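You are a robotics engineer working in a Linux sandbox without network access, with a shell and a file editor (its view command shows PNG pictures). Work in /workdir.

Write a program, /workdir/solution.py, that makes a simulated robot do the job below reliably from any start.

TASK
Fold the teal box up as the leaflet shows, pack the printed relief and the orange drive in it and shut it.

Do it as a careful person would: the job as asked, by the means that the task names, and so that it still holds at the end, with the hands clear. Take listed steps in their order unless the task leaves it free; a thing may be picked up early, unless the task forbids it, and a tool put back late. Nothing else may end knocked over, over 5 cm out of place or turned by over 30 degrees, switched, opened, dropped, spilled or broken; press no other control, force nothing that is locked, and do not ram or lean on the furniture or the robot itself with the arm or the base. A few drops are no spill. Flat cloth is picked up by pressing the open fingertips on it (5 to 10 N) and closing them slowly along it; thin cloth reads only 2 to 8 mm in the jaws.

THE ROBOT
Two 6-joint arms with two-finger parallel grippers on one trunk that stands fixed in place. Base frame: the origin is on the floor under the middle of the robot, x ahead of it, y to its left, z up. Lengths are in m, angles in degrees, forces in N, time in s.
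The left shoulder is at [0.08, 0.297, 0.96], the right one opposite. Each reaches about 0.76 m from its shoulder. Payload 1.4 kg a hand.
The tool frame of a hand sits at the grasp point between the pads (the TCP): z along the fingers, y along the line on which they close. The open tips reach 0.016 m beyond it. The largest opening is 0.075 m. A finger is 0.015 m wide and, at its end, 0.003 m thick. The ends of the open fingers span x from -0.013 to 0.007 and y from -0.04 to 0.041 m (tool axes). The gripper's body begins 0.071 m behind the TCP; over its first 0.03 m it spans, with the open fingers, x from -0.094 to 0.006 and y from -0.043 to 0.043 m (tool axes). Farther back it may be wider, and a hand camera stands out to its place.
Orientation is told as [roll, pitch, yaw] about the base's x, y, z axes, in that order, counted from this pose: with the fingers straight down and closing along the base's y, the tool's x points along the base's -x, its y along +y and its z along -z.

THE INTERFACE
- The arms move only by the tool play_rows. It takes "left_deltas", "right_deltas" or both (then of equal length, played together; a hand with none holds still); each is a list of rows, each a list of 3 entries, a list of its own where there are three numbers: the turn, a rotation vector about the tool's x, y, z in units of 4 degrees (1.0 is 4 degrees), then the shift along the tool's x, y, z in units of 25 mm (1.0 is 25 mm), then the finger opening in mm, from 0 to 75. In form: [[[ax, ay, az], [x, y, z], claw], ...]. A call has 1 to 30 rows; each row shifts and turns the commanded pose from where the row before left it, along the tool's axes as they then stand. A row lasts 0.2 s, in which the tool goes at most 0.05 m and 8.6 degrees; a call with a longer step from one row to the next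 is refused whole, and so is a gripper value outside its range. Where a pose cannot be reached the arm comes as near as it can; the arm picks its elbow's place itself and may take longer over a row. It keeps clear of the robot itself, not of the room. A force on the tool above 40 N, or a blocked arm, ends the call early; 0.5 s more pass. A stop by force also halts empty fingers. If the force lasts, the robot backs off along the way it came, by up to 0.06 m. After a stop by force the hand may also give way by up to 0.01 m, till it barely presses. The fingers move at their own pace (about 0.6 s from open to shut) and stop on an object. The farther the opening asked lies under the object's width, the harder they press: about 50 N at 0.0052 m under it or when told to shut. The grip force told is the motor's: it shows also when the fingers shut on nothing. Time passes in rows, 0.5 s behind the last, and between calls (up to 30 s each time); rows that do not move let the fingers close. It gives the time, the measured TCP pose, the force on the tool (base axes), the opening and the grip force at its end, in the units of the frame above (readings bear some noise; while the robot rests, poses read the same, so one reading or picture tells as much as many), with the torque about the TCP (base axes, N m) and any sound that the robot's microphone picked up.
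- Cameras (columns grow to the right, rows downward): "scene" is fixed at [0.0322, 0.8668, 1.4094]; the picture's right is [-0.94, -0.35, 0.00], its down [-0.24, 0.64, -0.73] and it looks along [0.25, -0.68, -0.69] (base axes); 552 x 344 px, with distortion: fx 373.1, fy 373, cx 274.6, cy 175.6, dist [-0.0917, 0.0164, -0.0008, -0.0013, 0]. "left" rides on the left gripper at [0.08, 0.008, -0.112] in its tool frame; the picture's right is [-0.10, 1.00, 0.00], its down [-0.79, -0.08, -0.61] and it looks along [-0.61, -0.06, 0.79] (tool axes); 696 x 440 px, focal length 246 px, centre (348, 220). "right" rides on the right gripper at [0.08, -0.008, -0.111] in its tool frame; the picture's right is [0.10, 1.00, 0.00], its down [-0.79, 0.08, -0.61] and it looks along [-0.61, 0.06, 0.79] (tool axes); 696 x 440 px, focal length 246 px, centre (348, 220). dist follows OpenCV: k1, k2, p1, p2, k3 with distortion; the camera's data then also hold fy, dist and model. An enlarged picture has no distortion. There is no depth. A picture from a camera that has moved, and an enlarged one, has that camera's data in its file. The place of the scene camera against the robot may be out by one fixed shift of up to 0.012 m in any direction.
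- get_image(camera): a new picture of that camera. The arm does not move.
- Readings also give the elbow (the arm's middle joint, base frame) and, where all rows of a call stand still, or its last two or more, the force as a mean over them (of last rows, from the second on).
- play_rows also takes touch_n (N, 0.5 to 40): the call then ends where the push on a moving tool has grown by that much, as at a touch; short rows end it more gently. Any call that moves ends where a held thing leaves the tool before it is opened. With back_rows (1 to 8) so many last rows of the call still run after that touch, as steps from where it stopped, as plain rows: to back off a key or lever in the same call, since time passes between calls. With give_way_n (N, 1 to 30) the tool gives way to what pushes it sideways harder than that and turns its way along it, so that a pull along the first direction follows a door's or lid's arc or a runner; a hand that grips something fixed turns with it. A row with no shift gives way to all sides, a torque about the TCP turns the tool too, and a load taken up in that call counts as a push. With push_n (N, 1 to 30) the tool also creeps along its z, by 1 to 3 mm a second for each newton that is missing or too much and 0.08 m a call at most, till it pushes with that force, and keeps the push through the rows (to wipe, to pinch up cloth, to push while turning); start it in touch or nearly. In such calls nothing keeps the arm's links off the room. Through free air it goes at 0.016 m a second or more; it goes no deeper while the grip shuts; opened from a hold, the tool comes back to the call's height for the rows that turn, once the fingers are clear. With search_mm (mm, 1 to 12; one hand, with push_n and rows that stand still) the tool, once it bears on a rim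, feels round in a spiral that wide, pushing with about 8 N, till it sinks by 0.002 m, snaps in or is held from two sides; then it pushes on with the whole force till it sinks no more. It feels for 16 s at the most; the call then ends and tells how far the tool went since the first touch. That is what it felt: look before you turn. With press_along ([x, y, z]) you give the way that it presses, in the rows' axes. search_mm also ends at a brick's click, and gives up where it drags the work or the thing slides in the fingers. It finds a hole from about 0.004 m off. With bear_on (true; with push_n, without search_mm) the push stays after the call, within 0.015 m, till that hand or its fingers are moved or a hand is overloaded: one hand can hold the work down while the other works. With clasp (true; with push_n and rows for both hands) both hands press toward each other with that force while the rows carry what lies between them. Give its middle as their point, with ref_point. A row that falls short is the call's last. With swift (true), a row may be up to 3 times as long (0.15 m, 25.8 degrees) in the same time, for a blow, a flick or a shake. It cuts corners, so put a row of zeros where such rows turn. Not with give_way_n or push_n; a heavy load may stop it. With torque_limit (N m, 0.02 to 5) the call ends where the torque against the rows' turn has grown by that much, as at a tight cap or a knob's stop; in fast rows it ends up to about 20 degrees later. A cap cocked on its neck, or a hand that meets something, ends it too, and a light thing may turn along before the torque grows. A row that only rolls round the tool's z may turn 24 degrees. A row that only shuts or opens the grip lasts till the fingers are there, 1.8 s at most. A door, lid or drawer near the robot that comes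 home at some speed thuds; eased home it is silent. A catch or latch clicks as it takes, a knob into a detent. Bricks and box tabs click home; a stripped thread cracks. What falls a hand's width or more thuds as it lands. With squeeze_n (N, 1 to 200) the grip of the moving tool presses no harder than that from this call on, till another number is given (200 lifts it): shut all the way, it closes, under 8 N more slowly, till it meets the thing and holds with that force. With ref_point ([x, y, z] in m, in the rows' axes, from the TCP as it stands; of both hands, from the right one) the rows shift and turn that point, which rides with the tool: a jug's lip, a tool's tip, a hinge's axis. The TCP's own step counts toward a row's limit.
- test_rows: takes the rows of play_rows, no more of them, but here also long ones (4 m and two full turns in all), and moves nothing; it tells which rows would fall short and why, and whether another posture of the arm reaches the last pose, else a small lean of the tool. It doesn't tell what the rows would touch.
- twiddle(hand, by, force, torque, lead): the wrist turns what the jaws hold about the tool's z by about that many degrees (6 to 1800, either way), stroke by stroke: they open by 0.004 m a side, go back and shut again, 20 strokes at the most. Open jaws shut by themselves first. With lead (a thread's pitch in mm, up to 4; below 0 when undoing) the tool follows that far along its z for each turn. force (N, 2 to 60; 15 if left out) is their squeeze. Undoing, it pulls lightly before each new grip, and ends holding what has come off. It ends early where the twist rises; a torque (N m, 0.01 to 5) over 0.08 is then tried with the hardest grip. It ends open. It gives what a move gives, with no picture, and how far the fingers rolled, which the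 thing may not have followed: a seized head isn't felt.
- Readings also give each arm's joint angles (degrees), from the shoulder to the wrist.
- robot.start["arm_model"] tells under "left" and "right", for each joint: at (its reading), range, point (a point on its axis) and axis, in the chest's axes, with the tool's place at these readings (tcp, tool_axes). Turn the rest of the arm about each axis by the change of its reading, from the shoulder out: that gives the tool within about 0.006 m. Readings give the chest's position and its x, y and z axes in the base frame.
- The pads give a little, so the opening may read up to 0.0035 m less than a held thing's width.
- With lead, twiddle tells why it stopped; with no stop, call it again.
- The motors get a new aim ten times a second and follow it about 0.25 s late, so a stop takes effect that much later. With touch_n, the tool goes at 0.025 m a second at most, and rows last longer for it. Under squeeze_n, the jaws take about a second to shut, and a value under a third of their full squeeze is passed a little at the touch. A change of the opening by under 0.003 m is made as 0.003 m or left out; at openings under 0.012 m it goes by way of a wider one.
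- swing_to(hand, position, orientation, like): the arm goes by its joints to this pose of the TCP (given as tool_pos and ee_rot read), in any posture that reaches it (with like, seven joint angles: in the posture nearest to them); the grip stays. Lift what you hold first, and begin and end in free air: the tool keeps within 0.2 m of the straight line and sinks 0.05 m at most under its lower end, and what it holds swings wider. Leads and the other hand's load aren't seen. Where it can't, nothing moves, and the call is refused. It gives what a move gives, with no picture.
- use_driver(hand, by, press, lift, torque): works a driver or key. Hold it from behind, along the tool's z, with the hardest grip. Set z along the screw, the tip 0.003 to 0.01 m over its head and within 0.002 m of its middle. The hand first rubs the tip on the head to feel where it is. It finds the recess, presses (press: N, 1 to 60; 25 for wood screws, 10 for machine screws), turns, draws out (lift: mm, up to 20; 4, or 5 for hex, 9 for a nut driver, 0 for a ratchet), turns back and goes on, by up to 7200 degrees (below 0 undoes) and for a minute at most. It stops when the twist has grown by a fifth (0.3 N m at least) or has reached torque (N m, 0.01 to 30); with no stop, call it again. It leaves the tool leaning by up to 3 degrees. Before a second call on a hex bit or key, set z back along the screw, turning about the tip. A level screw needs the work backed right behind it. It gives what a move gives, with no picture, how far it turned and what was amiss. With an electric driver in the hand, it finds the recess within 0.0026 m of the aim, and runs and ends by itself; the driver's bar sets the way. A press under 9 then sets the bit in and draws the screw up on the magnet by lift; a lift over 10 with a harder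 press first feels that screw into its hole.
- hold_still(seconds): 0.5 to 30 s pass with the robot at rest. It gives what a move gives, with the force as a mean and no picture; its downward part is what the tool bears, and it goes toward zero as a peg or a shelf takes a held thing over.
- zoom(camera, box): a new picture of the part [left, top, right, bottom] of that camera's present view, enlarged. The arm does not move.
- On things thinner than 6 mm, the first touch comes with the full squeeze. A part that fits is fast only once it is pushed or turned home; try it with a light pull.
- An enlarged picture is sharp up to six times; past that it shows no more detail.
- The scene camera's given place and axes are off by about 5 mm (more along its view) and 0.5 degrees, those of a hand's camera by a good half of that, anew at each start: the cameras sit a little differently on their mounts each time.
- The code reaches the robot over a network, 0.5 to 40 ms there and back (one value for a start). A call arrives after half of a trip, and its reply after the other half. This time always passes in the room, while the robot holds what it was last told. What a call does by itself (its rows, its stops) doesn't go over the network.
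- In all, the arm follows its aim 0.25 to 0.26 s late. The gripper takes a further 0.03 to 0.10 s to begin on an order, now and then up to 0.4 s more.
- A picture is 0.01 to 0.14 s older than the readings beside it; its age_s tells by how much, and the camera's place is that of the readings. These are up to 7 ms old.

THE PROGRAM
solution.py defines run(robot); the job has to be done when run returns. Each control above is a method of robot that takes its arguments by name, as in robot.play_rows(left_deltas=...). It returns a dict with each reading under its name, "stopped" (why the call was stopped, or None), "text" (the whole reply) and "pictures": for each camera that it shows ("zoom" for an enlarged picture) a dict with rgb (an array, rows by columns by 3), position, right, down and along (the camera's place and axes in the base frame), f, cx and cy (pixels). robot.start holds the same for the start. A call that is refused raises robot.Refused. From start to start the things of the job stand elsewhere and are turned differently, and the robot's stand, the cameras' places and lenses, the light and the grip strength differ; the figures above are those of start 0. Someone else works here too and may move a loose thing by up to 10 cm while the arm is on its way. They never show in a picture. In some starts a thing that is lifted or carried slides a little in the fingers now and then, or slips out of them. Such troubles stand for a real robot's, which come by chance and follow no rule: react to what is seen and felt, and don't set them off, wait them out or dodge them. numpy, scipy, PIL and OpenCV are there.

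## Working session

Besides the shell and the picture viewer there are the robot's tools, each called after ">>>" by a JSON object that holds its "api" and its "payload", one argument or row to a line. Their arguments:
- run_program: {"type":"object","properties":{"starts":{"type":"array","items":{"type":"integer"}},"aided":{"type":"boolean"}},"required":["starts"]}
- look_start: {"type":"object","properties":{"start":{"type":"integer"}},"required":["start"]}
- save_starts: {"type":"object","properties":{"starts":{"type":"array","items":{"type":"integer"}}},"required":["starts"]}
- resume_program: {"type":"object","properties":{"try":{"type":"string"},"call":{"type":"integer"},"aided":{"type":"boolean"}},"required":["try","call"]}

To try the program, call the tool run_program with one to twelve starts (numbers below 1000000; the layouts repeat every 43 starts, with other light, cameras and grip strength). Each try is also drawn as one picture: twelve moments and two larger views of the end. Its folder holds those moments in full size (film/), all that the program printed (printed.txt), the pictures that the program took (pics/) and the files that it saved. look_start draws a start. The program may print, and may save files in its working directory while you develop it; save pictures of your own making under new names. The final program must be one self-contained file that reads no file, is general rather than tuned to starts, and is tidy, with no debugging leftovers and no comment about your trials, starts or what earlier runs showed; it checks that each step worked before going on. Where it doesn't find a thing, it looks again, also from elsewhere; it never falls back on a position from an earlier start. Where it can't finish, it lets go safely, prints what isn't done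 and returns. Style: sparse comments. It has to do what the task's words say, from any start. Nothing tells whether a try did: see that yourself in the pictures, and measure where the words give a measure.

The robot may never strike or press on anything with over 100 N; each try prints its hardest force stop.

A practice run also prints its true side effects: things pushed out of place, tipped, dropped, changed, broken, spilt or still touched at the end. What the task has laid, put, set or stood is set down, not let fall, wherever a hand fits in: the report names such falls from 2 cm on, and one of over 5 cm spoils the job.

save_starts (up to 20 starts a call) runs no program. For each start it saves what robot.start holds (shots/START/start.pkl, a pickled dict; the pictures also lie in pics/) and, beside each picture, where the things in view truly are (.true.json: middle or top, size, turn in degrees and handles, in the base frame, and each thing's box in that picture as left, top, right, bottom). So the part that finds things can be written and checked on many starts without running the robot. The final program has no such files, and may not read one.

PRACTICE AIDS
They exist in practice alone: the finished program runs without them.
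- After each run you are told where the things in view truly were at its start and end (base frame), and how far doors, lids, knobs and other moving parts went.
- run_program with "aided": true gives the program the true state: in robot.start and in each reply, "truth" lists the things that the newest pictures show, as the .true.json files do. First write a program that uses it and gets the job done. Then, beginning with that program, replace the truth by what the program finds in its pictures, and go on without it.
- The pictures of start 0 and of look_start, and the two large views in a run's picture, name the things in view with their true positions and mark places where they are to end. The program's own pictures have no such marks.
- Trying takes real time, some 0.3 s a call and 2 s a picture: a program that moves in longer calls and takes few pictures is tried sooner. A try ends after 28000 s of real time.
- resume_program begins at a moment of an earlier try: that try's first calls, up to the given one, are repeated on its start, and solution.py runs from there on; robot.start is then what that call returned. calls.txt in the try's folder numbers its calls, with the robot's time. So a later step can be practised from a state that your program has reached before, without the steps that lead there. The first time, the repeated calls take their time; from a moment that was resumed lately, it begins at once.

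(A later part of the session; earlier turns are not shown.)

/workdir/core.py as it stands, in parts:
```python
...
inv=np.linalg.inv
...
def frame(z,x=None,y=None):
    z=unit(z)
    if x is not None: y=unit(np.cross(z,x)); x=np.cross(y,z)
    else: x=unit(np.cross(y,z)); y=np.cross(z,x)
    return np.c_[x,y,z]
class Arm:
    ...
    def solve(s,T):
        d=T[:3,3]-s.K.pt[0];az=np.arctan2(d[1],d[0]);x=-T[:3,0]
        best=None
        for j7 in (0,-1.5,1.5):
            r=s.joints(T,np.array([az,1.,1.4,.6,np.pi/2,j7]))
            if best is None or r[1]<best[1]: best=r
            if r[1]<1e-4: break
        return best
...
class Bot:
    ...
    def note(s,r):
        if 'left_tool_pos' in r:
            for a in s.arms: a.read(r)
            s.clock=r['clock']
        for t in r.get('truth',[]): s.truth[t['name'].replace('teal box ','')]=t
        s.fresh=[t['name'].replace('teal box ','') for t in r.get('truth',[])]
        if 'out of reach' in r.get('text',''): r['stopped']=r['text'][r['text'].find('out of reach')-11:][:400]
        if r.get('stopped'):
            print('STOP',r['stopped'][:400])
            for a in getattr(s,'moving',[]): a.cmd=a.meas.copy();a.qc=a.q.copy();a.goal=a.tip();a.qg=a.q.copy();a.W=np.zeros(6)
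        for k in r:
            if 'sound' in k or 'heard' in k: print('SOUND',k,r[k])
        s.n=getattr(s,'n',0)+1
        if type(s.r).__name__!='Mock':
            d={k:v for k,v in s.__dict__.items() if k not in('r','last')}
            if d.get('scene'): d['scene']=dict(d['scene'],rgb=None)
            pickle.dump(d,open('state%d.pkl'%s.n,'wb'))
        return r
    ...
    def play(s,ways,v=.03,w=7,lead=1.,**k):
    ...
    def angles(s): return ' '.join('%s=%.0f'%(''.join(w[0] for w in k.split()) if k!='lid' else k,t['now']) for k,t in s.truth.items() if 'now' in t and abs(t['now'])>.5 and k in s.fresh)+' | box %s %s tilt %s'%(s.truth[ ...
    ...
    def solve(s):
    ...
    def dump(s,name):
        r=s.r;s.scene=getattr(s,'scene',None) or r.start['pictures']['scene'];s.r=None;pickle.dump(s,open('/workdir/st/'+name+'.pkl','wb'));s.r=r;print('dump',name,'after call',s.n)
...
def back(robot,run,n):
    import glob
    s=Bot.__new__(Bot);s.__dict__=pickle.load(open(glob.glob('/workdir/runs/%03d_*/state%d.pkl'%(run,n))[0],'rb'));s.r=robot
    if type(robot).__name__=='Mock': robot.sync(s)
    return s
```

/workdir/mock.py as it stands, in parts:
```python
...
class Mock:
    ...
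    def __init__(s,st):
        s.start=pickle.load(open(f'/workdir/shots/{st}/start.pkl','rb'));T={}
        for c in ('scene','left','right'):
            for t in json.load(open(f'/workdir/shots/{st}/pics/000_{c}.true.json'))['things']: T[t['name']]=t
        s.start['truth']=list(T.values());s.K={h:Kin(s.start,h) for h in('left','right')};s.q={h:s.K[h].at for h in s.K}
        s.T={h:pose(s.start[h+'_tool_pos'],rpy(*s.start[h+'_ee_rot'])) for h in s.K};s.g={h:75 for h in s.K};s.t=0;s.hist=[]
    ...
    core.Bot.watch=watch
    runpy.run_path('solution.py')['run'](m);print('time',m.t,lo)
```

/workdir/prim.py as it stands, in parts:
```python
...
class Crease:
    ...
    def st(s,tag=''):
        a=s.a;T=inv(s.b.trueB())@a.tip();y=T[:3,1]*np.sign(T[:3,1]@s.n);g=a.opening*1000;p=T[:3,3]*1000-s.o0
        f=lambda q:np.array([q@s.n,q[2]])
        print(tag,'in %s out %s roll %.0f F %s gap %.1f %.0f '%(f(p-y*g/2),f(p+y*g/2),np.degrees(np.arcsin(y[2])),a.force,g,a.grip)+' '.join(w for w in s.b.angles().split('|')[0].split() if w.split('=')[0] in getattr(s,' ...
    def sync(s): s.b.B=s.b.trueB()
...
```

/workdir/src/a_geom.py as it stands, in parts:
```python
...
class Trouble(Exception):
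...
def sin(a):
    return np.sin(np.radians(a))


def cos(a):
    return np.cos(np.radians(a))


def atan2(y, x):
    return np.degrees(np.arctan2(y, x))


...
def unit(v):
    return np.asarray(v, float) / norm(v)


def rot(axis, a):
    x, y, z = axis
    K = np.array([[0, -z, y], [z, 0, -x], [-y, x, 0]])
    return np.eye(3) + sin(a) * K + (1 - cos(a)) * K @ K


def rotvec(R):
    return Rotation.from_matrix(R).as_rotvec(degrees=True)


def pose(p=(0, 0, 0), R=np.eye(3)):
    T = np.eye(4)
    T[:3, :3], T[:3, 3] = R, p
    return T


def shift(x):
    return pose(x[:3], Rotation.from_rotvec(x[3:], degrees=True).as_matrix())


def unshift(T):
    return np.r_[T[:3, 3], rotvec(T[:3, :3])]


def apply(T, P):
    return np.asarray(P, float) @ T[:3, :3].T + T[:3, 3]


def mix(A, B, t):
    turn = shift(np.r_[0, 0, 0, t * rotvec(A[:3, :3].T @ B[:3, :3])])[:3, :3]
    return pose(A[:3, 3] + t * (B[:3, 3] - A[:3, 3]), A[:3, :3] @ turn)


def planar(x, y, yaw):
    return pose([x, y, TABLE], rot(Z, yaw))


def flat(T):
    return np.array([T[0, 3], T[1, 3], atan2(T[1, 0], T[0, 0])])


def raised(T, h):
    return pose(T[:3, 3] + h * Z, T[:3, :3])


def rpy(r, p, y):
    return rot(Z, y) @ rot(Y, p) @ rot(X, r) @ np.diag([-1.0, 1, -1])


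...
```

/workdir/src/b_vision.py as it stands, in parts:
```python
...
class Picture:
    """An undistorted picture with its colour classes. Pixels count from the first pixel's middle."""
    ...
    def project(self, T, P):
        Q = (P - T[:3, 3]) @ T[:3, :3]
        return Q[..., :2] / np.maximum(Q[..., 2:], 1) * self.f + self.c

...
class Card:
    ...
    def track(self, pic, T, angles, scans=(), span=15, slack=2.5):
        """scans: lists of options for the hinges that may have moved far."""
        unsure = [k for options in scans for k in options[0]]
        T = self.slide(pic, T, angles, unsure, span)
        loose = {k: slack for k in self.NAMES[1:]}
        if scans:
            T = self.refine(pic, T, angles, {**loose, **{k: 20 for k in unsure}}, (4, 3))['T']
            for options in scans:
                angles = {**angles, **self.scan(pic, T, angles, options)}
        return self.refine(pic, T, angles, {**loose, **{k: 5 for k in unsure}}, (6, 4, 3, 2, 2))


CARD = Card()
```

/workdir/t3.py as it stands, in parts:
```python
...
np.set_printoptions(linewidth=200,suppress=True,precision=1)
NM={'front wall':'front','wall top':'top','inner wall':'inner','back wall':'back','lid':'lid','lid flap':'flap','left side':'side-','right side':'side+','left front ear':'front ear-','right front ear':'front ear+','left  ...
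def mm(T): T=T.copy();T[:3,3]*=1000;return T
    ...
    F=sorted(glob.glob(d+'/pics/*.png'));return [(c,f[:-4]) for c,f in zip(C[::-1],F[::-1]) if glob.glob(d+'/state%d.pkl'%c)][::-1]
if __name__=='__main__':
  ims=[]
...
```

View /workdir/v/m.png

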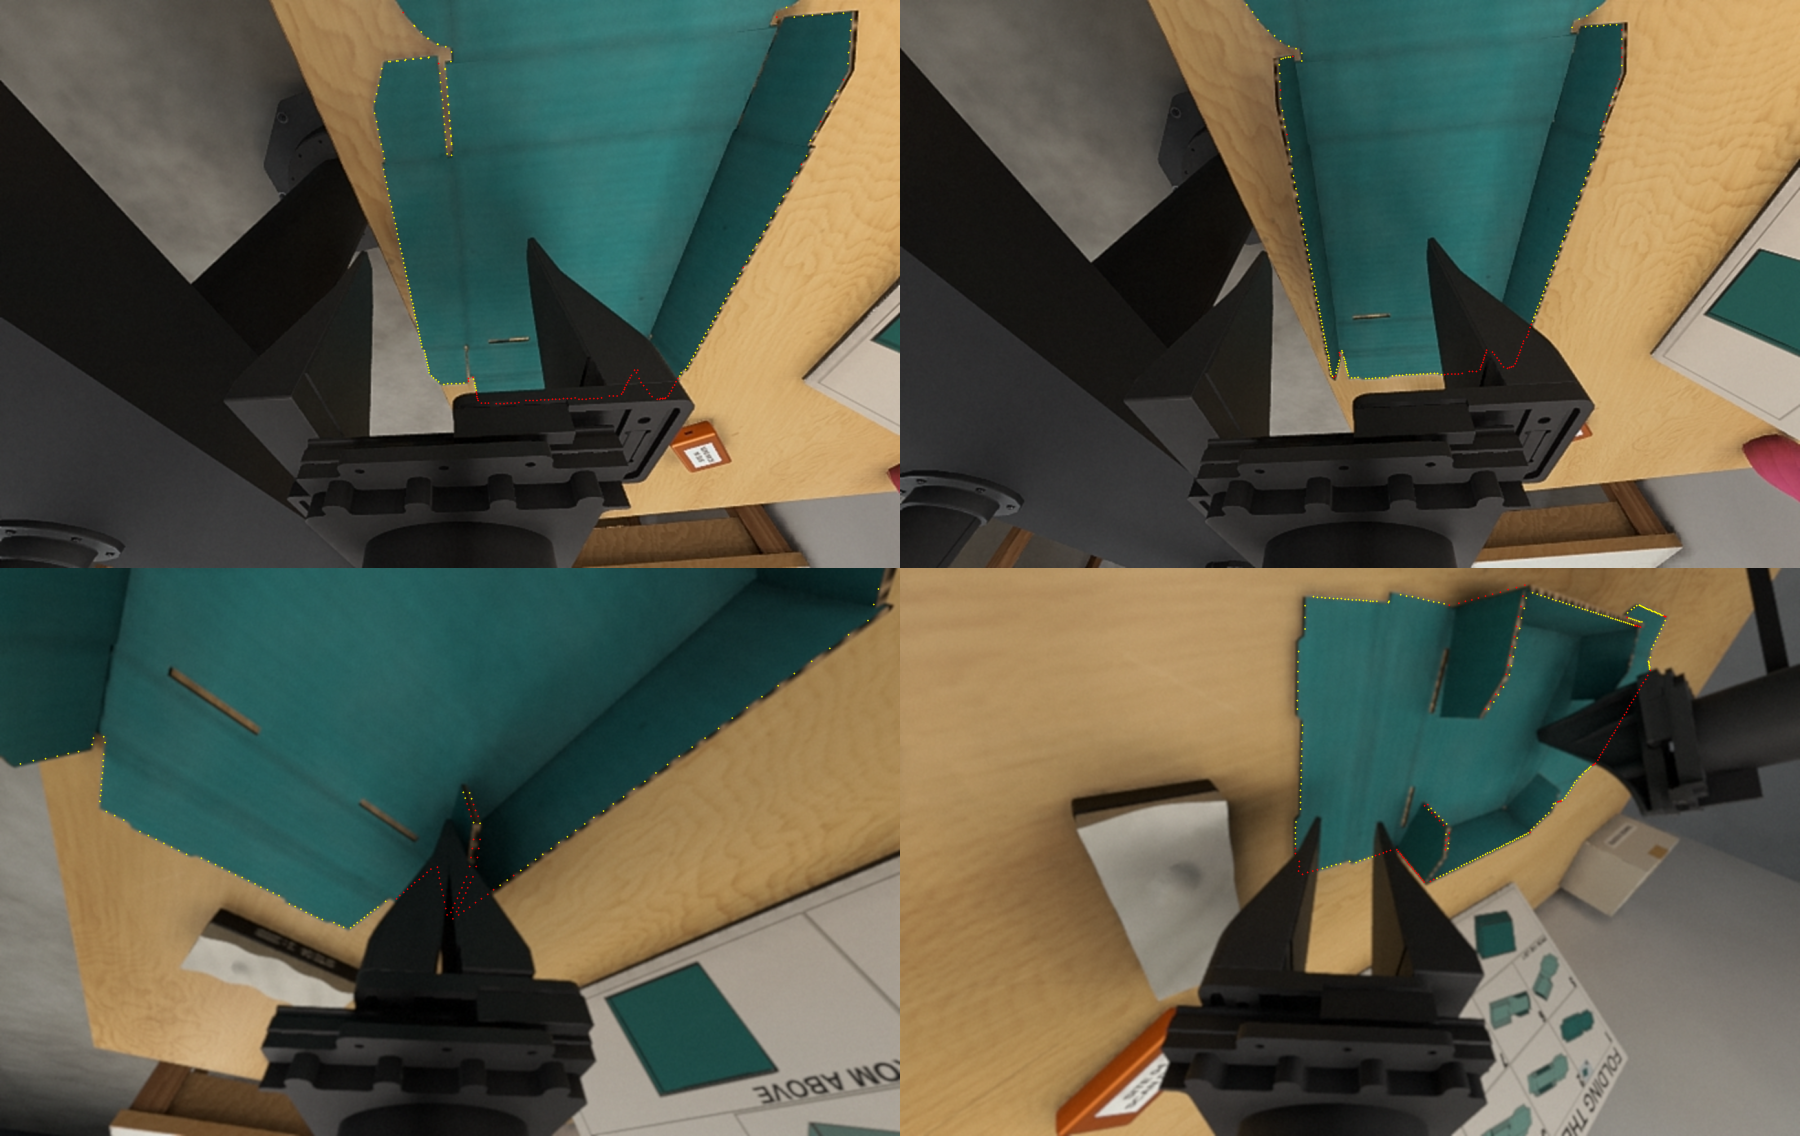

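```bash
cd /workdir && cat > src/c_arm.py <<'E'
from b_vision import *


class Stopped(Trouble):
    pass


def aim(T, gap=None, force=(0, 0, 0), off=0):
    """A waypoint for the fingertips' middle, with a force to exert `off` along the closing line."""
    force = np.asarray(force, float)
    return T, gap, np.r_[force, np.cross(off * T[:3, 1], force)]


class Arm:
    """Kinematics of one soft arm. Forces are exerted by commanding the joints' spring deflection."""
    JOINTS = [0, 1, 3, 4, 5, 6]
    STIFF = np.radians([80e3, 80e3, 80e3, 10e3, 10e3, 10e3])
    SAG = np.array([0, 65, 80, 280, 350, 0]) * 1e-6
    PLAY = np.array([0.14, 0.02, 0.02, 0.04, 0.07, 0.08])
    LAG = np.array([0.13, 0.35, 0.3, 0.22, 0.2, 0.22])
    MASS = np.array([1.3, 0.9, 0.45, 0.35, 0.7])
    TIP = pose([0, 0, 16])

    def __init__(self, start, hand):
        model = start['arm_model'][hand]
        chest = pose(1000 * np.array(start['chest position']), np.array(start['chest axes']).T)
        self.hand, self.side = hand, 1 if hand == 'left' else -1
        self.zero, self.limits = np.array(model['at'])[self.JOINTS], np.array(model['range'], float)[self.JOINTS].T
        self.pivots = apply(chest, 1000 * np.array(model['point'])[self.JOINTS])
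        self.axes = np.array([unit(chest[:3, :3] @ model['axis'][j]) for j in self.JOINTS])
        tool = Rotation.from_matrix(chest[:3, :3] @ np.array(model['tool_axes']).T).as_matrix()
        self.home = pose(apply(chest, 1000 * np.array(model['tcp'])), tool)
        self.error, self.base, self.fix = np.zeros(12), np.eye(4), np.eye(4)
        self.q, self.way = self.zero.copy(), np.zeros(6)
        self.read(start)
        self.mount = inv(self.chain(self.q)[0]) @ Picture(start['pictures'][hand]).T
        self.gap = min(self.opening, 75)
        self.adopt()

    def chain(self, q):
        R, t, pivots, axes = np.eye(3), np.zeros(3), [], []
        for p, axis, angle in zip(self.pivots, self.axes, q - self.zero):
            pivots.append(R @ p + t)
            axes.append(R @ axis)
            turn = rot(axis, angle)
            t, R = t + R @ (p - turn @ p), R @ turn
        return pose(t, R) @ self.home, np.array(pivots), np.array(axes)

    def inverse(self, T, q):
        for _ in range(50):
            F, P, A = self.chain(q)
            miss = np.r_[T[:3, 3] - F[:3, 3], 3.5 * rotvec(T[:3, :3] @ F[:3, :3].T)]
            if norm(miss) < 0.01:
                break
            J = np.vstack([np.radians(np.cross(A, F[:3, 3] - P)).T, 3.5 * A.T])
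            d = np.linalg.solve(J.T @ J + 0.003 * np.eye(6), J.T @ miss)
            last, q = q, np.clip(q + d * min(1, 23 / np.abs(d).max()), *self.limits)
            if np.abs(q - last).max() < 1e-3:
                break
        return q, norm(miss)

    def read(self, reply):
        T = pose(1000 * np.array(reply[self.hand + '_tool_pos']), rpy(*reply[self.hand + '_ee_rot']))
        q = self.inverse(T, np.array(reply[self.hand + '_joint angles'])[self.JOINTS])[0]
        self.way, self.q = np.clip(self.way + (q - self.q) / 0.2, -1, 1), q
        self.force = np.array(reply[self.hand + '_wrist_force'])
        self.opening, self.grip = 1000 * reply[self.hand + '_finger_gap'], reply[self.hand + '_grip_force']

    def adopt(self):
        """Takes the measured posture as the commanded one."""
        self.sent, self.meant = self.q.copy(), self.q.copy()
        self.wrench, self.trim = np.zeros(6), np.zeros(6)
        self.goal = self.tip(self.meant)

    def weight(self, q):
        T, P, A = self.chain(q)
        centres = np.vstack([(P[1:5] + P[2:6]) / 2, P[5] + 40 * T[:3, 2]])
        moment = np.cumsum((centres * self.MASS[:, None])[::-1], 0)[::-1]
        lever = moment - np.cumsum(self.MASS[::-1])[::-1, None] * P[1:]
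        return np.r_[0, (np.cross(lever, -9.81 * Z) * A[1:]).sum(1)]

    def bent(self):
        """The present posture with the links' give and the joints' play."""
        d = self.sent - self.q
        load = self.STIFF * np.sign(d) * np.maximum(np.abs(d) - self.LAG, 0)
        return self.q + self.SAG * (self.weight(self.q) - load) - self.PLAY * self.way

    def tip(self, q=None):
        q = self.bent() if q is None else q + self.SAG * self.weight(q)
        return self.fix @ self.base @ self.chain(q + self.error[:6])[0] @ self.TIP

    def eye(self, q=None, error=None):
        q, error = self.bent() if q is None else q, self.error if error is None else error
        return self.base @ self.chain(q + error[:6])[0] @ self.mount @ shift(error[6:])

    def joints(self, T, near):
        q, miss = self.inverse(inv(self.fix @ self.base) @ T @ inv(self.TIP), near)
        return q - self.error[:6] - self.SAG * self.weight(q), miss

    def bearing(self, p):
        return atan2(*(p - self.pivots[0])[1::-1])

    def posture(self, T):
        """Joint angles for a pose, and their margin in degrees (below zero if out of reach)."""
        turn = self.zero[0] + self.axes[0, 2] * (self.bearing(T[:3, 3]) - self.bearing(self.home[:3, 3]))
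        for roll in (0, -85, 85):
            q, miss = self.joints(T, np.array([turn, 55, 80, 35, 90, roll]))
            if miss < 0.1:
                wrist = self.chain(q)[1][3:, 0].min()
                return q, min(*(q - self.limits[0]), *(self.limits[1] - q), q[2] - 28, (wrist - 228) / 2)
        return q, -miss

    def reaches(self, *poses, margin=3):
        return all(self.posture(T[0] if isinstance(T, tuple) else T)[1] > margin for T in poses)

    def command(self, T, gap, wrench):
        """Joint command for a waypoint, with a lead against the joints' friction."""
        q, miss = self.joints(T, self.meant)
        if miss > 12:
            raise Stopped('the %s hand cannot reach there' % self.hand)
        if np.abs(q - self.meant).max() > 1e-3:
            self.trim = (self.LAG + self.PLAY) * np.tanh((q - self.meant) / 0.15)
        self.meant, self.goal, self.gap, self.wrench = q, T, gap, wrench
        F, P, A = self.chain(q)
        J = np.cross(A, (F @ self.TIP)[:3, 3] - P)
        bias = (J @ wrench[:3] + A @ wrench[3:]) * (1 / self.STIFF + self.SAG)
        bias *= min(1, 103 / (norm(np.radians(bias) @ J) + 1e-9))
        return np.r_[np.clip(q + self.trim + bias, *self.limits), gap]

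    def step(self, q0, q1):
        return unshift(inv(self.chain(q0[:6])[0]) @ self.chain(q1[:6])[0])

    def miss(self):
        return (self.tip() - self.goal)[:3, 3]


class Mover:
    """Plays waypoints on the robot and keeps the arms' state."""

    def __init__(self, robot):
        self.robot = robot
        self.left, self.right = self.arms = Arm(robot.start, 'left'), Arm(robot.start, 'right')

    def other(self, arm):
        return self.right if arm is self.left else self.left

    def call(self, name, **arguments):
        try:
            reply = getattr(self.robot, name)(**arguments)
        except self.robot.Refused as refusal:
            raise Stopped('a call was refused: %s' % refusal)
        if 'left_tool_pos' in reply:
            for arm in self.arms:
                arm.read(reply)
        return reply

    def hold(self, seconds):
        self.call('hold_still', seconds=seconds)

    def send(self, plans, **options):
        """Turns joint commands into rows that keep within the limits of a row."""
        rows, ends = {arm: [] for arm in plans}, {arm: [] for arm in plans}
        last = {arm: np.r_[arm.sent, plan[0][6]] for arm, plan in plans.items()}
        for commands in zip(*plans.values()):
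            steps = [arm.step(last[arm], c) for arm, c in zip(plans, commands)]
            n = int(max(max(norm(s[:3]) / 46, norm(s[3:]) / 8) for s in steps)) + 1
            for arm, c in zip(plans, commands):
                for q in np.linspace(last[arm], c, n + 1)[1:]:
                    s = arm.step(last[arm], q)
                    rows[arm].append([(s[3:] / 4).tolist(), (s[:3] / 25).tolist(), float(np.clip(q[6], 0, 75))])
                    ends[arm].append(q[:6])
                    last[arm] = q
        for i in range(0, len(rows[arm]), 30):
            for arm in plans:
                arm.sent = ends[arm][i:i + 30][-1]
            reply = self.call('play_rows', **{arm.hand + '_deltas': rows[arm][i:i + 30] for arm in plans}, **options)
            if reply.get('stopped') or 'out of reach' in reply.get('text', ''):
                for arm in plans:
                    arm.adopt()
                raise Stopped('a move was cut short: %s' % (reply.get('stopped') or 'out of reach'))

    def go(self, arm, *way, pace=35, **options):
        """Moves along straight lines through the waypoints, at most `pace` mm a row."""
        plan = []
        for point in way:
            T, gap, wrench = point if isinstance(point, tuple) else aim(point)
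            T0, gap0, wrench0 = arm.goal, arm.gap, arm.wrench
            gap = gap0 if gap is None else gap
            d = unshift(inv(T0) @ T)
            n = int(max(norm(d[:3]) / pace, norm(d[3:]) / 7, norm((wrench - wrench0)[:3]) / 5) - 1e-6) + 1
            for t in np.arange(1, n + 1) / n:
                plan.append(arm.command(mix(T0, T, t), gap0 + t * (gap - gap0), wrench0 + t * (wrench - wrench0)))
        self.send({arm: plan}, **options)

    def travel(self, arm, point, gap=None):
        """Goes to a pose by the joints, never lower than the lower end."""
        T, gap = point[:2] if isinstance(point, tuple) else (point, gap)
        q0, q1 = arm.meant, arm.posture(T)[0]
        fine = [arm.tip(q) for q in np.linspace(q0, q1, int(np.abs(q1 - q0).max() / 1.5) + 2)]
        floor, way = min(fine[0][2, 3], T[2, 3]), [fine[0]]
        for P, after in zip(fine[1:], fine[2:]):
            d = unshift(inv(way[-1]) @ after)
            if norm(d[:3]) > 38 or norm(d[3:]) > 6.9:
                way.append(raised(P, max(floor - P[2, 3], 0)))
        self.go(arm, *[aim(P, gap) for P in way[1:] + [T]], pace=44)
        self.resync(arm)

    def resync(self, arm):
        """In free air: mends the record of the command where a stop has changed it."""
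        if np.abs(arm.q + arm.LAG * arm.way - arm.sent).max() > 1.3:
            goal, gap = arm.goal, arm.gap
            arm.adopt()
            arm.sent = arm.q + arm.LAG * arm.way
            self.go(arm, aim(goal, gap))

    def settle(self, arm, within=1.5):
        """In free air: trims the command until the tips are where they should be."""
        self.resync(arm)
        for _ in range(2):
            if norm(arm.miss()) > within:
                arm.trim = np.clip(arm.trim + 0.8 * (arm.meant - arm.q + arm.PLAY * arm.way), -1.1, 1.1)
                self.send({arm: [np.r_[np.clip(arm.meant + arm.trim, *arm.limits), arm.gap]]})
E
python3 - <<'E'
import pickle,numpy as np
st=pickle.load(open('/workdir/shots/13/start.pkl','rb'))
for h in('left','right'): print(st['arm_model'][h]['range'],st['arm_model'][h]['at'],st['arm_model'][h]['axis'][0],st[h+'_tool_pos'])
E
```

```text
[[-148.0, 173.0], [-88.0, 118.0], [0.0, 0.0], [2.0, 175.0], [-88.0, 88.0], [2.0, 178.0], [-118.0, 118.0]] [35.84, 24.82, 0.0, 80.97, 74.29, 90.24, 35.92] [0.0, 0.0, -1.0] [0.3264, 0.0766, 0.9503]
[[-148.0, 173.0], [-88.0, 118.0], [0.0, 0.0], [2.0, 175.0], [-88.0, 88.0], [2.0, 178.0], [-118.0, 118.0]] [11.71, 7.97, 0.0, 87.58, 84.4, 89.7, 11.8] [0.0, 0.0, 1.0] [0.3159, -0.237, 1.0172]
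```

```bash
cd /workdir && sed -i 's/loose = {k: slack for k in self.NAMES\[1:\]}/loose = {k: slack for k in angles}/' src/b_vision.py && cat > src/d_eyes.py <<'E'
from c_arm import *


class Watcher(Mover):
    """Keeps the box's place and hinge angles up to date from the hand cameras."""

    def __init__(self, robot):
        super().__init__(robot)
        self.box, self.angles = None, {}

    def picture(self, camera):
        return Picture(self.call('get_image', camera=camera)['pictures'][camera])

    def look(self, arm, *scans, span=15):
        """Each scan is (hinge, low, high) or a list of options for hinges that may have moved far."""
        scans = [[{s[0]: a} for a in np.arange(s[1], s[2] + 1, 3)] if isinstance(s, tuple) else s for s in scans]
        for wider in (0, 25):
            pic = self.picture(arm.hand)
            eye = arm.eye()
            fit = CARD.track(pic, inv(self.box) @ eye, self.angles, scans, span + wider)
            if fit['count'] >= 35 and fit['share'] >= 0.55:
                break
        else:
            raise Trouble('the box is not where it was expected')
        seen = eye @ inv(fit['T'])
        self.box = planar(*flat(seen))
        arm.fix = self.box @ inv(seen)
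        arm.goal = arm.tip(arm.meant)
        self.angles = {k: max(a, 0) for k, a in fit['angles'].items()}
        return fit

    def angle(self, *names):
        return sum(self.angles.get(name, 0) for name in names)


class Crease:
    """Hand poses in the plane across a crease: s runs outward from it, z up from the table."""

    def __init__(self, job, arm, at, way, flip=None):
        self.job, self.arm, self.origin, self.way = job, arm, np.r_[at, 0.0], np.r_[way, 0.0]
        self.flip, self.lean = flip, 0

    def tips(self, s, z, roll, gap, force=(0, 0), outer=False, shut=None):
        """Puts the inner (or outer) fingertip at s, z; a positive roll lifts the outer one."""
        across = self.way * cos(roll) + Z * sin(roll)
        R = frame(self.way * sin(roll) - Z * cos(roll), self.flip * np.cross(Z, self.way)) @ rot(Y, -self.lean)
        half = -gap / 2 if outer else gap / 2
        T = self.job.box @ pose(self.origin + s * self.way + z * Z + half * across, R)
        push = self.job.box[:3, :3] @ (force[0] * self.way + force[1] * Z)
        return aim(T, gap if shut is None else shut, push, -half * np.sign(R[:, 1] @ across))

    def where(self):
        """Measured (s, z) of the inner and the outer fingertip."""
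        T = inv(self.job.box) @ self.arm.tip()
        half = T[:3, 1] * np.sign(T[:3, 1] @ self.way) * self.arm.opening / 2
        return (T[:3, 3] - self.origin + [-half, half]) @ np.c_[self.way, Z]
E
cat > dev.py <<'E'
import sys,glob,pickle,json,time
sys.path.insert(0,'/workdir/src')
import importlib,os
top=importlib.import_module(sorted(os.path.basename(f)[:-3] for f in glob.glob('/workdir/src/?_*.py'))[-1])
globals().update({k:v for k,v in vars(top).items() if not k.startswith('__')})
np.set_printoptions(linewidth=200,suppress=True,precision=1)
NM={'front wall':'front','wall top':'top','inner wall':'inner','back wall':'back','lid':'lid','lid flap':'flap','left side':'side-','right side':'side+','left front ear':'front ear-','right front ear':'front ear+','left back ear':'back ear-','right back ear':'back ear+','left lid wing':'wing-','right lid wing':'wing+'}
SH={k:(''.join(w[0] for w in k.rstrip('+-').split())+k[-1] if k[-1] in'+-' else k[:3]) for k in NM.values()}
Base=globals().get('Job',Watcher)
class Dev(Base):
    n=0
    def __init__(s,robot):
        s.truth={};s.tr={};s.take(robot.start);s.mock=type(robot).__name__=='Mock';s.clock=0;super().__init__(robot)
    def take(s,r):
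        for t in r.get('truth',[]):
            k=t['name'].replace('teal box ','');s.truth[k]=t
            if k in NM: s.tr[NM[k]]=t['now']
    def call(s,name,**k):
        r=super().call(name,**k);s.take(r);s.n+=1;s.clock=r.get('clock',s.clock)
        if r.get('stopped') or 'out of reach' in r.get('text',''): print(s.n,'STOP',(r.get('stopped') or r['text'][r['text'].find('out of reach')-11:])[:200])
        for k in r:
            if 'sound' in k or 'heard' in k: print(s.n,'SOUND',r[k])
        if not s.mock: pickle.dump({k:v for k,v in s.__dict__.items() if k!='robot'},open('state%d.pkl'%s.n,'wb'))
        return r
    def trueB(s): t=s.truth['teal box'];return np.array([t['centre'][0]*1000,t['centre'][1]*1000,t['yaw']])
    def ang(s,*names): return ' '.join('%s=%.0f'%(SH[k],s.tr[k]) for k in (names or s.tr) if k in s.tr and abs(s.tr[k])>.5)
    def look(s,arm,*scans,**k):
        if s.mock: s.n+=1;return s.robot.look(s,arm,scans)
        f=super().look(arm,*scans,**k)
        names=[x for sc in scans for x in([sc[0]] if isinstance(sc,tuple) else sc[0])]
        names+=[k for k in s.tr if k not in names and abs(s.tr[k]-s.angle(k))>5]
        print(s.n,'look',arm.hand[0],f['count'],'%.2f'%f['share'],flat(s.box),flat(s.box)-s.trueB() if s.truth else '',' '.join('%s=%.0f/%.0f'%(SH[k],s.angle(k),s.tr.get(k,-1)) for k in names))
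        pickle.dump({k:v for k,v in s.__dict__.items() if k!='robot'},open('state%d.pkl'%s.n,'wb'))
        return f
    def st(s,c,tag,*names):
        a=c.arm;w=c.where()
        print(s.n,tag,'in',w[0],'out',w[1],'F',a.force,'gap %.1f %.0f'%(a.opening,a.grip),s.ang(*names))
    def shot(s,w=60,p=None):
        c=s.robot.start['pictures'].get('scene') if not hasattr(s,'cam0') else s.cam0
        pic=Picture(dict(c,rgb=np.zeros((8,8,3),'u1')));x,y=pic.project(pic.T,s.box[:3,3] if p is None else p)
        x=np.clip(x,w,552-w);y=np.clip(y,w*.62,344-w*.62)
        return s.call('zoom',camera='scene',box=[int(x-w),int(y-w*.62),int(x+w),int(y+w*.62)])
def rundir(run): return glob.glob('/workdir/runs/%03d_*'%run)[0]
def back(robot,run,n):
    s=Dev.__new__(Dev);s.__dict__=pickle.load(open(rundir(run)+'/state%d.pkl'%n,'rb'));s.robot=robot;s.mock=type(robot).__name__=='Mock'
    s.cam0=pickle.load(open('/workdir/shots/%d/start.pkl'%(int(rundir(run).split('start')[1])%43),'rb'))['pictures']['scene'];s.cam0['rgb']=None
    if s.mock and hasattr(robot,'sync'): robot.sync(s)
    return s
def getpic(f):
    p=json.load(open(f+'.json'));p['rgb']=cv2.imread(f+'.png')[:,:,::-1].copy();return p
def balls(a):
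    T=a.goal;g=a.gap/2;B=[]
    for sy in (1,-1):
        for h,r,xs in ((4,5,(0,)),(14,7,(-1,-11)),(28,8,(-2,-14,-26)),(44,11,(-5,-22,-40)),(62,14,(-8,-32,-56,-78))): B+=[(x,sy*(g+r*.6),-h,r) for x in xs]
    B+=[(x,y,-100,20) for x in (-12,-44,-76) for y in (-30,0,30)]+[(-44,0,z,36) for z in (-135,-170,-205)]+[(80,0,-128,22),(45,0,-140,12),(10,0,-150,12)]
    B=np.array(B,float);F,P,A=a.chain(a.meant)
    arm=[np.r_[P[3],50],np.r_[P[4],45]]+[np.r_[P[3]+(P[2]-P[3])*t,42] for t in (.25,.5,.75,1)]
    return np.vstack([np.c_[apply(T,B[:,:3]),B[:,3]],arm])
def apart(s):
    A,C=balls(s.left),balls(s.right);return (norm(A[:,None,:3]-C[:,:3],axis=2)-A[:,None,3]-C[:,3]).min()
E
cat > mock2.py <<'E'
from dev import *
import runpy
class Mock:
    class Refused(Exception): pass
    def __init__(s,st):
        s.start=pickle.load(open(f'/workdir/shots/{st}/start.pkl','rb'));T={}
        for c in ('scene','left','right'):
            for t in json.load(open(f'/workdir/shots/{st}/pics/000_{c}.true.json'))['things']: T[t['name']]=t
        s.start['truth']=list(T.values());s.A={h:Arm(s.start,h) for h in('left','right')};s.q={h:s.A[h].q for h in s.A};s.g={h:75 for h in s.A};s.t=0;s.pics=0
    def sync(s,b):
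        for a in b.arms: s.q[a.hand]=a.sent.copy();s.g[a.hand]=a.gap
    def reply(s):
        r=dict(stopped=None,text='',clock=s.t,pictures={})
        for h,a in s.A.items():
            T=a.chain(s.q[h])[0]
            r.update({h+'_tool_pos':T[:3,3]/1000,h+'_ee_rot':Rotation.from_matrix(T[:3,:3]@np.diag([-1,1,-1])).as_euler('xyz',degrees=True),h+'_joint angles':np.insert(s.q[h],2,0),h+'_wrist_force':[0,0,0],h+'_torque':[0,0,0],h+'_finger_gap':s.g[h]/1000,h+'_grip_force':0})
        return r
    def play_rows(s,**k):
        for h,a in s.A.items():
            T=a.chain(s.q[h])[0]
            for w,d,g in k.get(h+'_deltas',[]):
                if norm(w)*4>8.6 or norm(d)>2: raise s.Refused('step')
                T=T@shift(np.r_[np.array(d)*25,np.array(w)*4]);s.g[h]=g;s.q[h]=a.inverse(T,s.q[h])[0];s.t+=.2
        s.t+=.5;return s.reply()
    def hold_still(s,seconds): s.t+=seconds;return s.reply()
    def get_image(s,camera): s.pics+=1;return dict(pictures={camera:s.start['pictures'][camera]})
    def zoom(s,camera,box): return dict(pictures={'zoom':s.start['pictures'][camera]})
    def look(s,b,arm,scans):
        s.pics+=1
        for sc in scans:
            if isinstance(sc,tuple): b.angles[sc[0]]=min(max(b.angle(sc[0])*1.5+12,sc[1]),sc[2],88)
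            else: b.angles.update(sc[len(sc)//2])
        return dict(count=100,share=1,sd={k:1 for k in NM.values()})
if __name__=='__main__':
    m=Mock(int(sys.argv[1]));lo={};cm=Arm.command;cl=Dev.call;cur=[]
    def call(s,*a,**k): cur[:]=[s];return cl(s,*a,**k)
    def command(a,T,gap,W):
        c=cm(a,T,gap,W)
        if cur:
            s=cur[0];fn=next((f.name for f in __import__('traceback').extract_stack()[::-1] if f.name not in('command','go','travel','resync','<listcomp>')),'')
            def put(k,v): lo[fn+k]=int(min(lo.get(fn+k,999),v))
            d=apart(s);w=a.chain(c[:6])[1][3:,0].min();mg=min(*(c[:6]-a.limits[0]),*(a.limits[1]-c[:6]));miss=a.joints(T,a.meant)[1]
            if d<25: put(' apart',d)
            if w<229: put(' wrist',w)
            if mg<.5: put(' limit j%d'%np.minimum(c[:6]-a.limits[0],a.limits[1]-c[:6]).argmin(),-miss)
            elif miss>1: put(' miss',-miss)
        return c
    Arm.command=command;Dev.call=call;t0=time.time()
    try: runpy.run_path(sys.argv[2] if len(sys.argv)>2 else 'solution.py')['run'](m)
    finally: print('time %.0f pics %d cpu %.0f'%(m.t,m.pics,time.time()-t0),lo)
E
cat > chk.sh <<'E'
python3 mock2.py ${1:-13} $2 2>&1| grep -E "Error|Refused|^time|Trouble|Stopped|line [0-9]+, in|not done" | tail -8
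E
cat > conv.py <<'E'
import core,ov,mock2
from dev import *
o=core.back(ov.Mock(),53,203);m=mock2.Mock(13);s=Dev(m);s.mock=False
for a,p in zip(s.arms,o.arms):
    D=np.degrees;a.error=np.r_[D(p.x[:6]),p.x[6:9]*1000,D(p.x[9:])];a.q=D(p.q);a.sent=D(p.qc);a.meant=D(p.qg);a.way=p.dir;a.trim=D(p.trim);a.gap=p.gap;a.wrench=np.r_[p.W[:3],p.W[3:]*1000];a.goal=a.tip(a.meant);a.opening=p.opening*1000
    print(a.goal[:3,3],p.goal[:3,3]*1000,a.chain(a.sent)[0][:3,3],p.cmd[:3,3]*1000)
s.take(dict(truth=list(o.truth.values())));s.angles={k:v for k,v in s.tr.items() if v>5};t=s.trueB();s.box=planar(t[0]-4,t[1]-8,t[2]-.4);s.n=203
pickle.dump({k:v for k,v in s.__dict__.items() if k!='robot'},open(rundir(53)+'/state2030.pkl','wb'))
E
python3 conv.py
cat > solution.py <<'E'
import sys; sys.path.insert(0,'/workdir')
from dev import *
F3=('front','top','inner')
def curls(hi): return [dict(front=a,top=g,inner=g) for a in range(0,hi+1,3) for g in range(0,hi+1,4)]
def poke(b,c,L=90,top=30,S=7,roll=-12,g=25):
    a=c.arm;z=2.5*sin(-roll);Q=lambda s,z,F=(0,0):c.tips(s,z,roll,g,F,outer=True)
    b.go(a,Q(L+9,9));b.settle(a)
    b.go(a,Q(L+7,z),Q(L+6,z,(-1,-4)),Q(L,z,(-4,-4)),Q(L,z,(-S-3,-4)),Q(L,z,(-S-3,-4)),pace=3);b.st(c,'edge',*F3)
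    for part in ((2,5,10),(15,20),(25,top)):
        b.go(a,*[Q(L*cos(t),z+L*sin(t),(-S*cos(t)-2*sin(t),2*cos(t)-S*sin(t))) for t in part],pace=9);b.st(c,part[-1],*F3)
    b.go(a,Q(L*cos(top),L*sin(top)),Q(L+15,L*sin(top)),c.tips(L+25,45,-30,g,outer=True));b.look(a,curls(24))
def run(robot):
    b=back(robot,53,2030);L,R=b.arms
    c=Crease(b,R,[0,-86.6],[0,-1],-1)
    b.look(R)
    for i in range(3):
        poke(b,c)
        if b.angle(*F3)>12: break
E
sh chk.sh
```

```text
[397.3 153.1 743. ] [397.3 153.1 743. ] [311.6 196.1 708.4] [311.6 196.1 708.4]
[359.6 -97.6 789.3] [359.7 -97.6 789.4] [363.3 -98.6 808.7] [363.3 -98.6 808.7]
time 8 pics 2 cpu 0 {}
```

>>> {"api": "resume_program", "payload": {
  "try": "runs/053_start13",
  "call": 203,
  "aided": true
}}

```text
start 13: the program ran to its end; ended at 365 s after 28 calls; force stops 0; side effects: scan box is still touched; picture: runs/054_start13/film.png
truly, at the start (base frame, m): teal box middle [0.419, 0.055, 0.741], turned -10.0 degrees; printed relief middle [0.403, -0.168, 0.752], turned 171.0 degrees; teal box inside top [0.419, 0.056, 0.743], turned -10.0 degrees; orange drive middle [0.538, -0.239, 0.749], turned 114.0 degrees; teal box left side middle [0.317, 0.073, 0.741], turned to 0.0 degrees (shut 90.0, open 0.0); teal box left back ear middle [0.337, 0.179, 0.741], turned to 0.0 degrees (shut 90.0, open 0.0); teal box left front ear middle [0.298, -0.035, 0.741], turned to -0.0 degrees (shut 90.0, open 0.0); teal box back wall middle [0.438, 0.161, 0.741], turned to -0.0 degrees (shut 90.0, open 0.0); teal box front wall middle [0.399, -0.052, 0.741], turned to -0.0 degrees (shut 90.0, open 0.0); teal box wall top middle [0.395, -0.076, 0.741], turned to 0.0 degrees (shut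 90.0, open 0.0); teal box inner wall middle [0.39, -0.1, 0.741], turned to 0.0 degrees (shut 90.0, open 0.0); teal box right side middle [0.52, 0.036, 0.741], turned to 0.0 degrees (shut 90.0, open 0.0); teal box left lid wing middle [0.365, 0.282, 0.741], turned to 0.0 degrees (shut 90.0, open 0.0); teal box right back ear middle [0.539, 0.142, 0.741], turned to 0.0 degrees (shut 90.0, open 0.0); teal box lid middle [0.457, 0.262, 0.741], turned to 0.0 degrees (shut 90.0, open 0.0); teal box right front ear middle [0.5, -0.072, 0.741], turned to -0.0 degrees (shut 90.0, open 0.0)
truly, at the end (base frame, m): teal box middle [0.392, 0.089, 0.741], turned -9.0 degrees; printed relief middle [0.403, -0.168, 0.752], turned 171.0 degrees; teal box inside top [0.392, 0.09, 0.743], turned -9.0 degrees; orange drive middle [0.538, -0.239, 0.749], turned 114.0 degrees; teal box back wall middle [0.409, 0.196, 0.742], turned to 0.5 degrees (shut 90.0, open 0.0); teal box left back ear middle [0.344, 0.186, 0.768], turned to 78.4 degrees (shut 90.0, open 0.0); teal box inner wall middle [0.367, -0.067, 0.749], turned to 0.5 degrees (shut 90.0, open 0.0); teal box right back ear middle [0.469, 0.165, 0.769], turned to 79.8 degrees (shut 90.0, open 0.0); teal box wall top middle [0.371, -0.043, 0.746], turned to 0.2 degrees (shut 90.0, open 0.0); teal box front wall middle [0.375, -0.018, 0.744], turned to 6.0 degrees (shut 90.0, open 0.0); teal box left side middle [0.307, 0.102, 0.763], turned to 76.9 degrees (shut 90.0, open 0.0); teal box right side middle [0.478, 0.075, 0.762], turned to 73.8 degrees (shut 90.0, open 0.0); teal box lid middle [0.425, 0.297, 0.742], turned to -0.5 degrees (shut 90.0, open 0.0); teal box right front ear middle [0.439, -0.005, 0.77], turned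 to 86.0 degrees (shut 90.0, open 0.0); teal box left front ear middle [0.319, 0.013, 0.769], turned to 84.4 degrees (shut 90.0, open 0.0); teal box left lid wing middle [0.333, 0.315, 0.742], turned to 0.1 degrees (shut 90.0, open 0.0)
truly, parts that move: teal box left side turns from 90 (shut) to 0 (open) degrees: 0 at the start, 0 to 76.9 on the way, 76.9 at the end; teal box left back ear turns from 90 (shut) to 0 (open) degrees: 0 at the start, 0 to 78.6 on the way, 78.4 at the end; teal box left front ear turns from 90 (shut) to 0 (open) degrees: -0 at the start, -0 to 84.6 on the way, 84.4 at the end; teal box back wall turns from 90 (shut) to 0 (open) degrees: -0 at the start, -0 to 0.5 on the way, 0.5 at the end; teal box front wall turns from 90 (shut) to 0 (open) degrees: -0 at the start, -0 to 24.6 on the way, 6 at the end; teal box wall top turns from 90 (shut) to 0 (open) degrees: 0 at the start, -0.7 to 14 on the way, 0.2 at the end; teal box inner wall turns from 90 (shut) to 0 (open) degrees: 0 at the start, -0.4 to 12.5 on the way, 0.5 at the end; teal box right side turns from 90 (shut) to 0 (open) degrees: 0 at the start, 0 to 73.8 on the way, 73.8 at the end
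204 look r 247 0.82 [384.7  79.2 -10.2] [-5.3 -8.8 -0.2] 
208 edge in [63.7  5.4] out [89.3 -0.2] F [ -2.2 -10.4  -0.3] gap 26.2 5 
209 10 in [62.4 21.9] out [87.8 16.4] F [-2.4 -8.6  0.4] gap 26.0 3 fro=7 top=5 inn=4
210 20 in [57.2 36.7] out [82.6 31. ] F [-3.7 -7.5  0.5] gap 26.0 3 fro=12 top=11 inn=9
211 30 in [49.2 50.9] out [74.4 45.3] F [-1.  -5.7 -0.2] gap 25.8 3 fro=19 top=14 inn=12
213 look r 247 0.80 [385.4  79.  -10.1] [-5.6 -9.  -1.1] fro=2/3 top=1/-0 inn=1/0
217 edge in [62.8  5.1] out [88.3 -0.8] F [-1.8 -9.4  3.7] gap 26.2 4 fro=3
218 10 in [60.3 24. ] out [85.6 18. ] F [-1.7 -6.5 -0.2] gap 26.0 3 fro=11 top=4 inn=4
219 20 in [54.5 38.6] out [79.7 32.5] F [-1.2 -5.9  1.3] gap 26.0 3 fro=16 top=9 inn=8
220 30 in [45.8 51.6] out [70.9 45.5] F [ 0.4 -6.3  2.1] gap 25.8 3 fro=22 top=13 inn=12
222 look r 248 0.79 [386.3  78.8 -10. ] [-4.7 -9.2 -1. ] fro=3/5 top=2/0 inn=1/0
226 edge in [61.9  4.3] out [87.4 -1.4] F [-2.  -9.3  1.5] gap 26.2 4 fro=3 top=-1
227 10 in [59.4 24.4] out [84.7 18.5] F [-0.5 -8.1  0.7] gap 26.0 3 fro=12 top=4 inn=3
228 20 in [53.3 39.5] out [78.4 33.5] F [-1.9 -5.8  0.4] gap 25.8 3 fro=18 top=9 inn=8
229 30 in [45.4 52. ] out [70.5 45.9] F [-1.5 -4.6  0.8] gap 25.8 3 fro=25 top=12 inn=11
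231 look r 259 0.83 [386.6  79.9  -9.7] [-5.4 -9.1 -0.7] fro=5/6 top=1/0 inn=1/0
```

```bash
cd /workdir
cat > solution.py <<'E'
import sys; sys.path.insert(0,'/workdir')
from dev import *
F3=('front','top','inner')
def curls(lo,hi,g0,g1): return [dict(front=a,top=g,inner=g) for a in range(lo,hi+1,4) for g in range(g0,g1+1,5)]
def face(al,g,r,off=4):
    d=lambda t:np.array([cos(t),sin(t)])
    return [0,1.5]+42.9*d(al)+6.8*d(al+g)+r*d(al+2*g)+off*d(al+2*g-90)
def poke(b,c,L=90,top=30,S=7,roll=-12,g=25):
    a=c.arm;z=2.5*sin(-roll);Q=lambda s,z,F=(0,0):c.tips(s,z,roll,g,F,outer=True)
    b.go(a,Q(L+9,9));b.settle(a)
    b.go(a,Q(L+7,z),Q(L+6,z,(-1,-4)),Q(L,z,(-4,-4)),Q(L,z,(-S-3,-4)),Q(L,z,(-S-3,-4)),pace=3);b.st(c,'edge',*F3)
    b.go(a,*[Q((L-t/10)*cos(t),z+L*sin(t),(-S*cos(t)-2*sin(t),2*cos(t)-S*sin(t))) for t in (2,5,10,15,20,25,top)],pace=9);b.st(c,'arc',*F3)
    b.go(a,Q(55,50,(-4,1)),pace=8);b.st(c,'in',*F3)
    b.go(a,Q(30,52,(-3,1)),pace=8);b.st(c,'in',*F3)
    b.go(a,Q(0,55,(-3,0)),pace=8);b.st(c,'in',*F3);b.shot()
    b.hold(4)
    b.go(a,Q(40,50),c.tips(70,50,-20,40,outer=True),c.tips(100,75,-30,40,outer=True),c.tips(130,70,-30,40,outer=True));b.look(a,curls(0,80,0,30))
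def over(b,c):
    a=c.arm;I=c.tips
    b.go(a,I(92,48,-30,40));b.settle(a)
    b.go(a,I(50,56,-30,40,(-1,0)),I(*face(90,8,20),-30,40,(-3,0)),pace=10);b.st(c,'up')
    b.go(a,*[I(*face(90,g,20),-28,40) for g in (20,32)],pace=8);b.st(c,'push');b.shot()
    for part in (((38,21,-30),(45,22,-32),(52,23,-28)),((60,24,-22),(68,25,-16),(75,25,-10)),((82,25,-5),(90,25,0))):
        way=[]
        for g,r,ph in part:
            A=face(90,g,r,1.5);way.append(I(*A,ph,(1.5-A[0])/cos(ph)))
        b.go(a,*way,pace=5,squeeze_n=25);b.st(c,g);b.shot()
    b.go(a,*[I(*A,0,9.8,shut=5)]*4);b.st(c,'clamp');b.shot()
    b.go(a,*[I(A[0]-10,A[1],0,30)]*3,I(A[0]-10,80,0,30));b.look(a,curls(50,94,40,90));print(b.ang())
def run(robot):
    b=back(robot,54,231);L,R=b.arms
    c=Crease(b,R,[0,-86.6],[0,-1],-1)
    poke(b,c)
    if b.angle('front')>30: over(b,c)
E
sh chk.sh
```

```text
time 28 pics 2 cpu 0 {}
```

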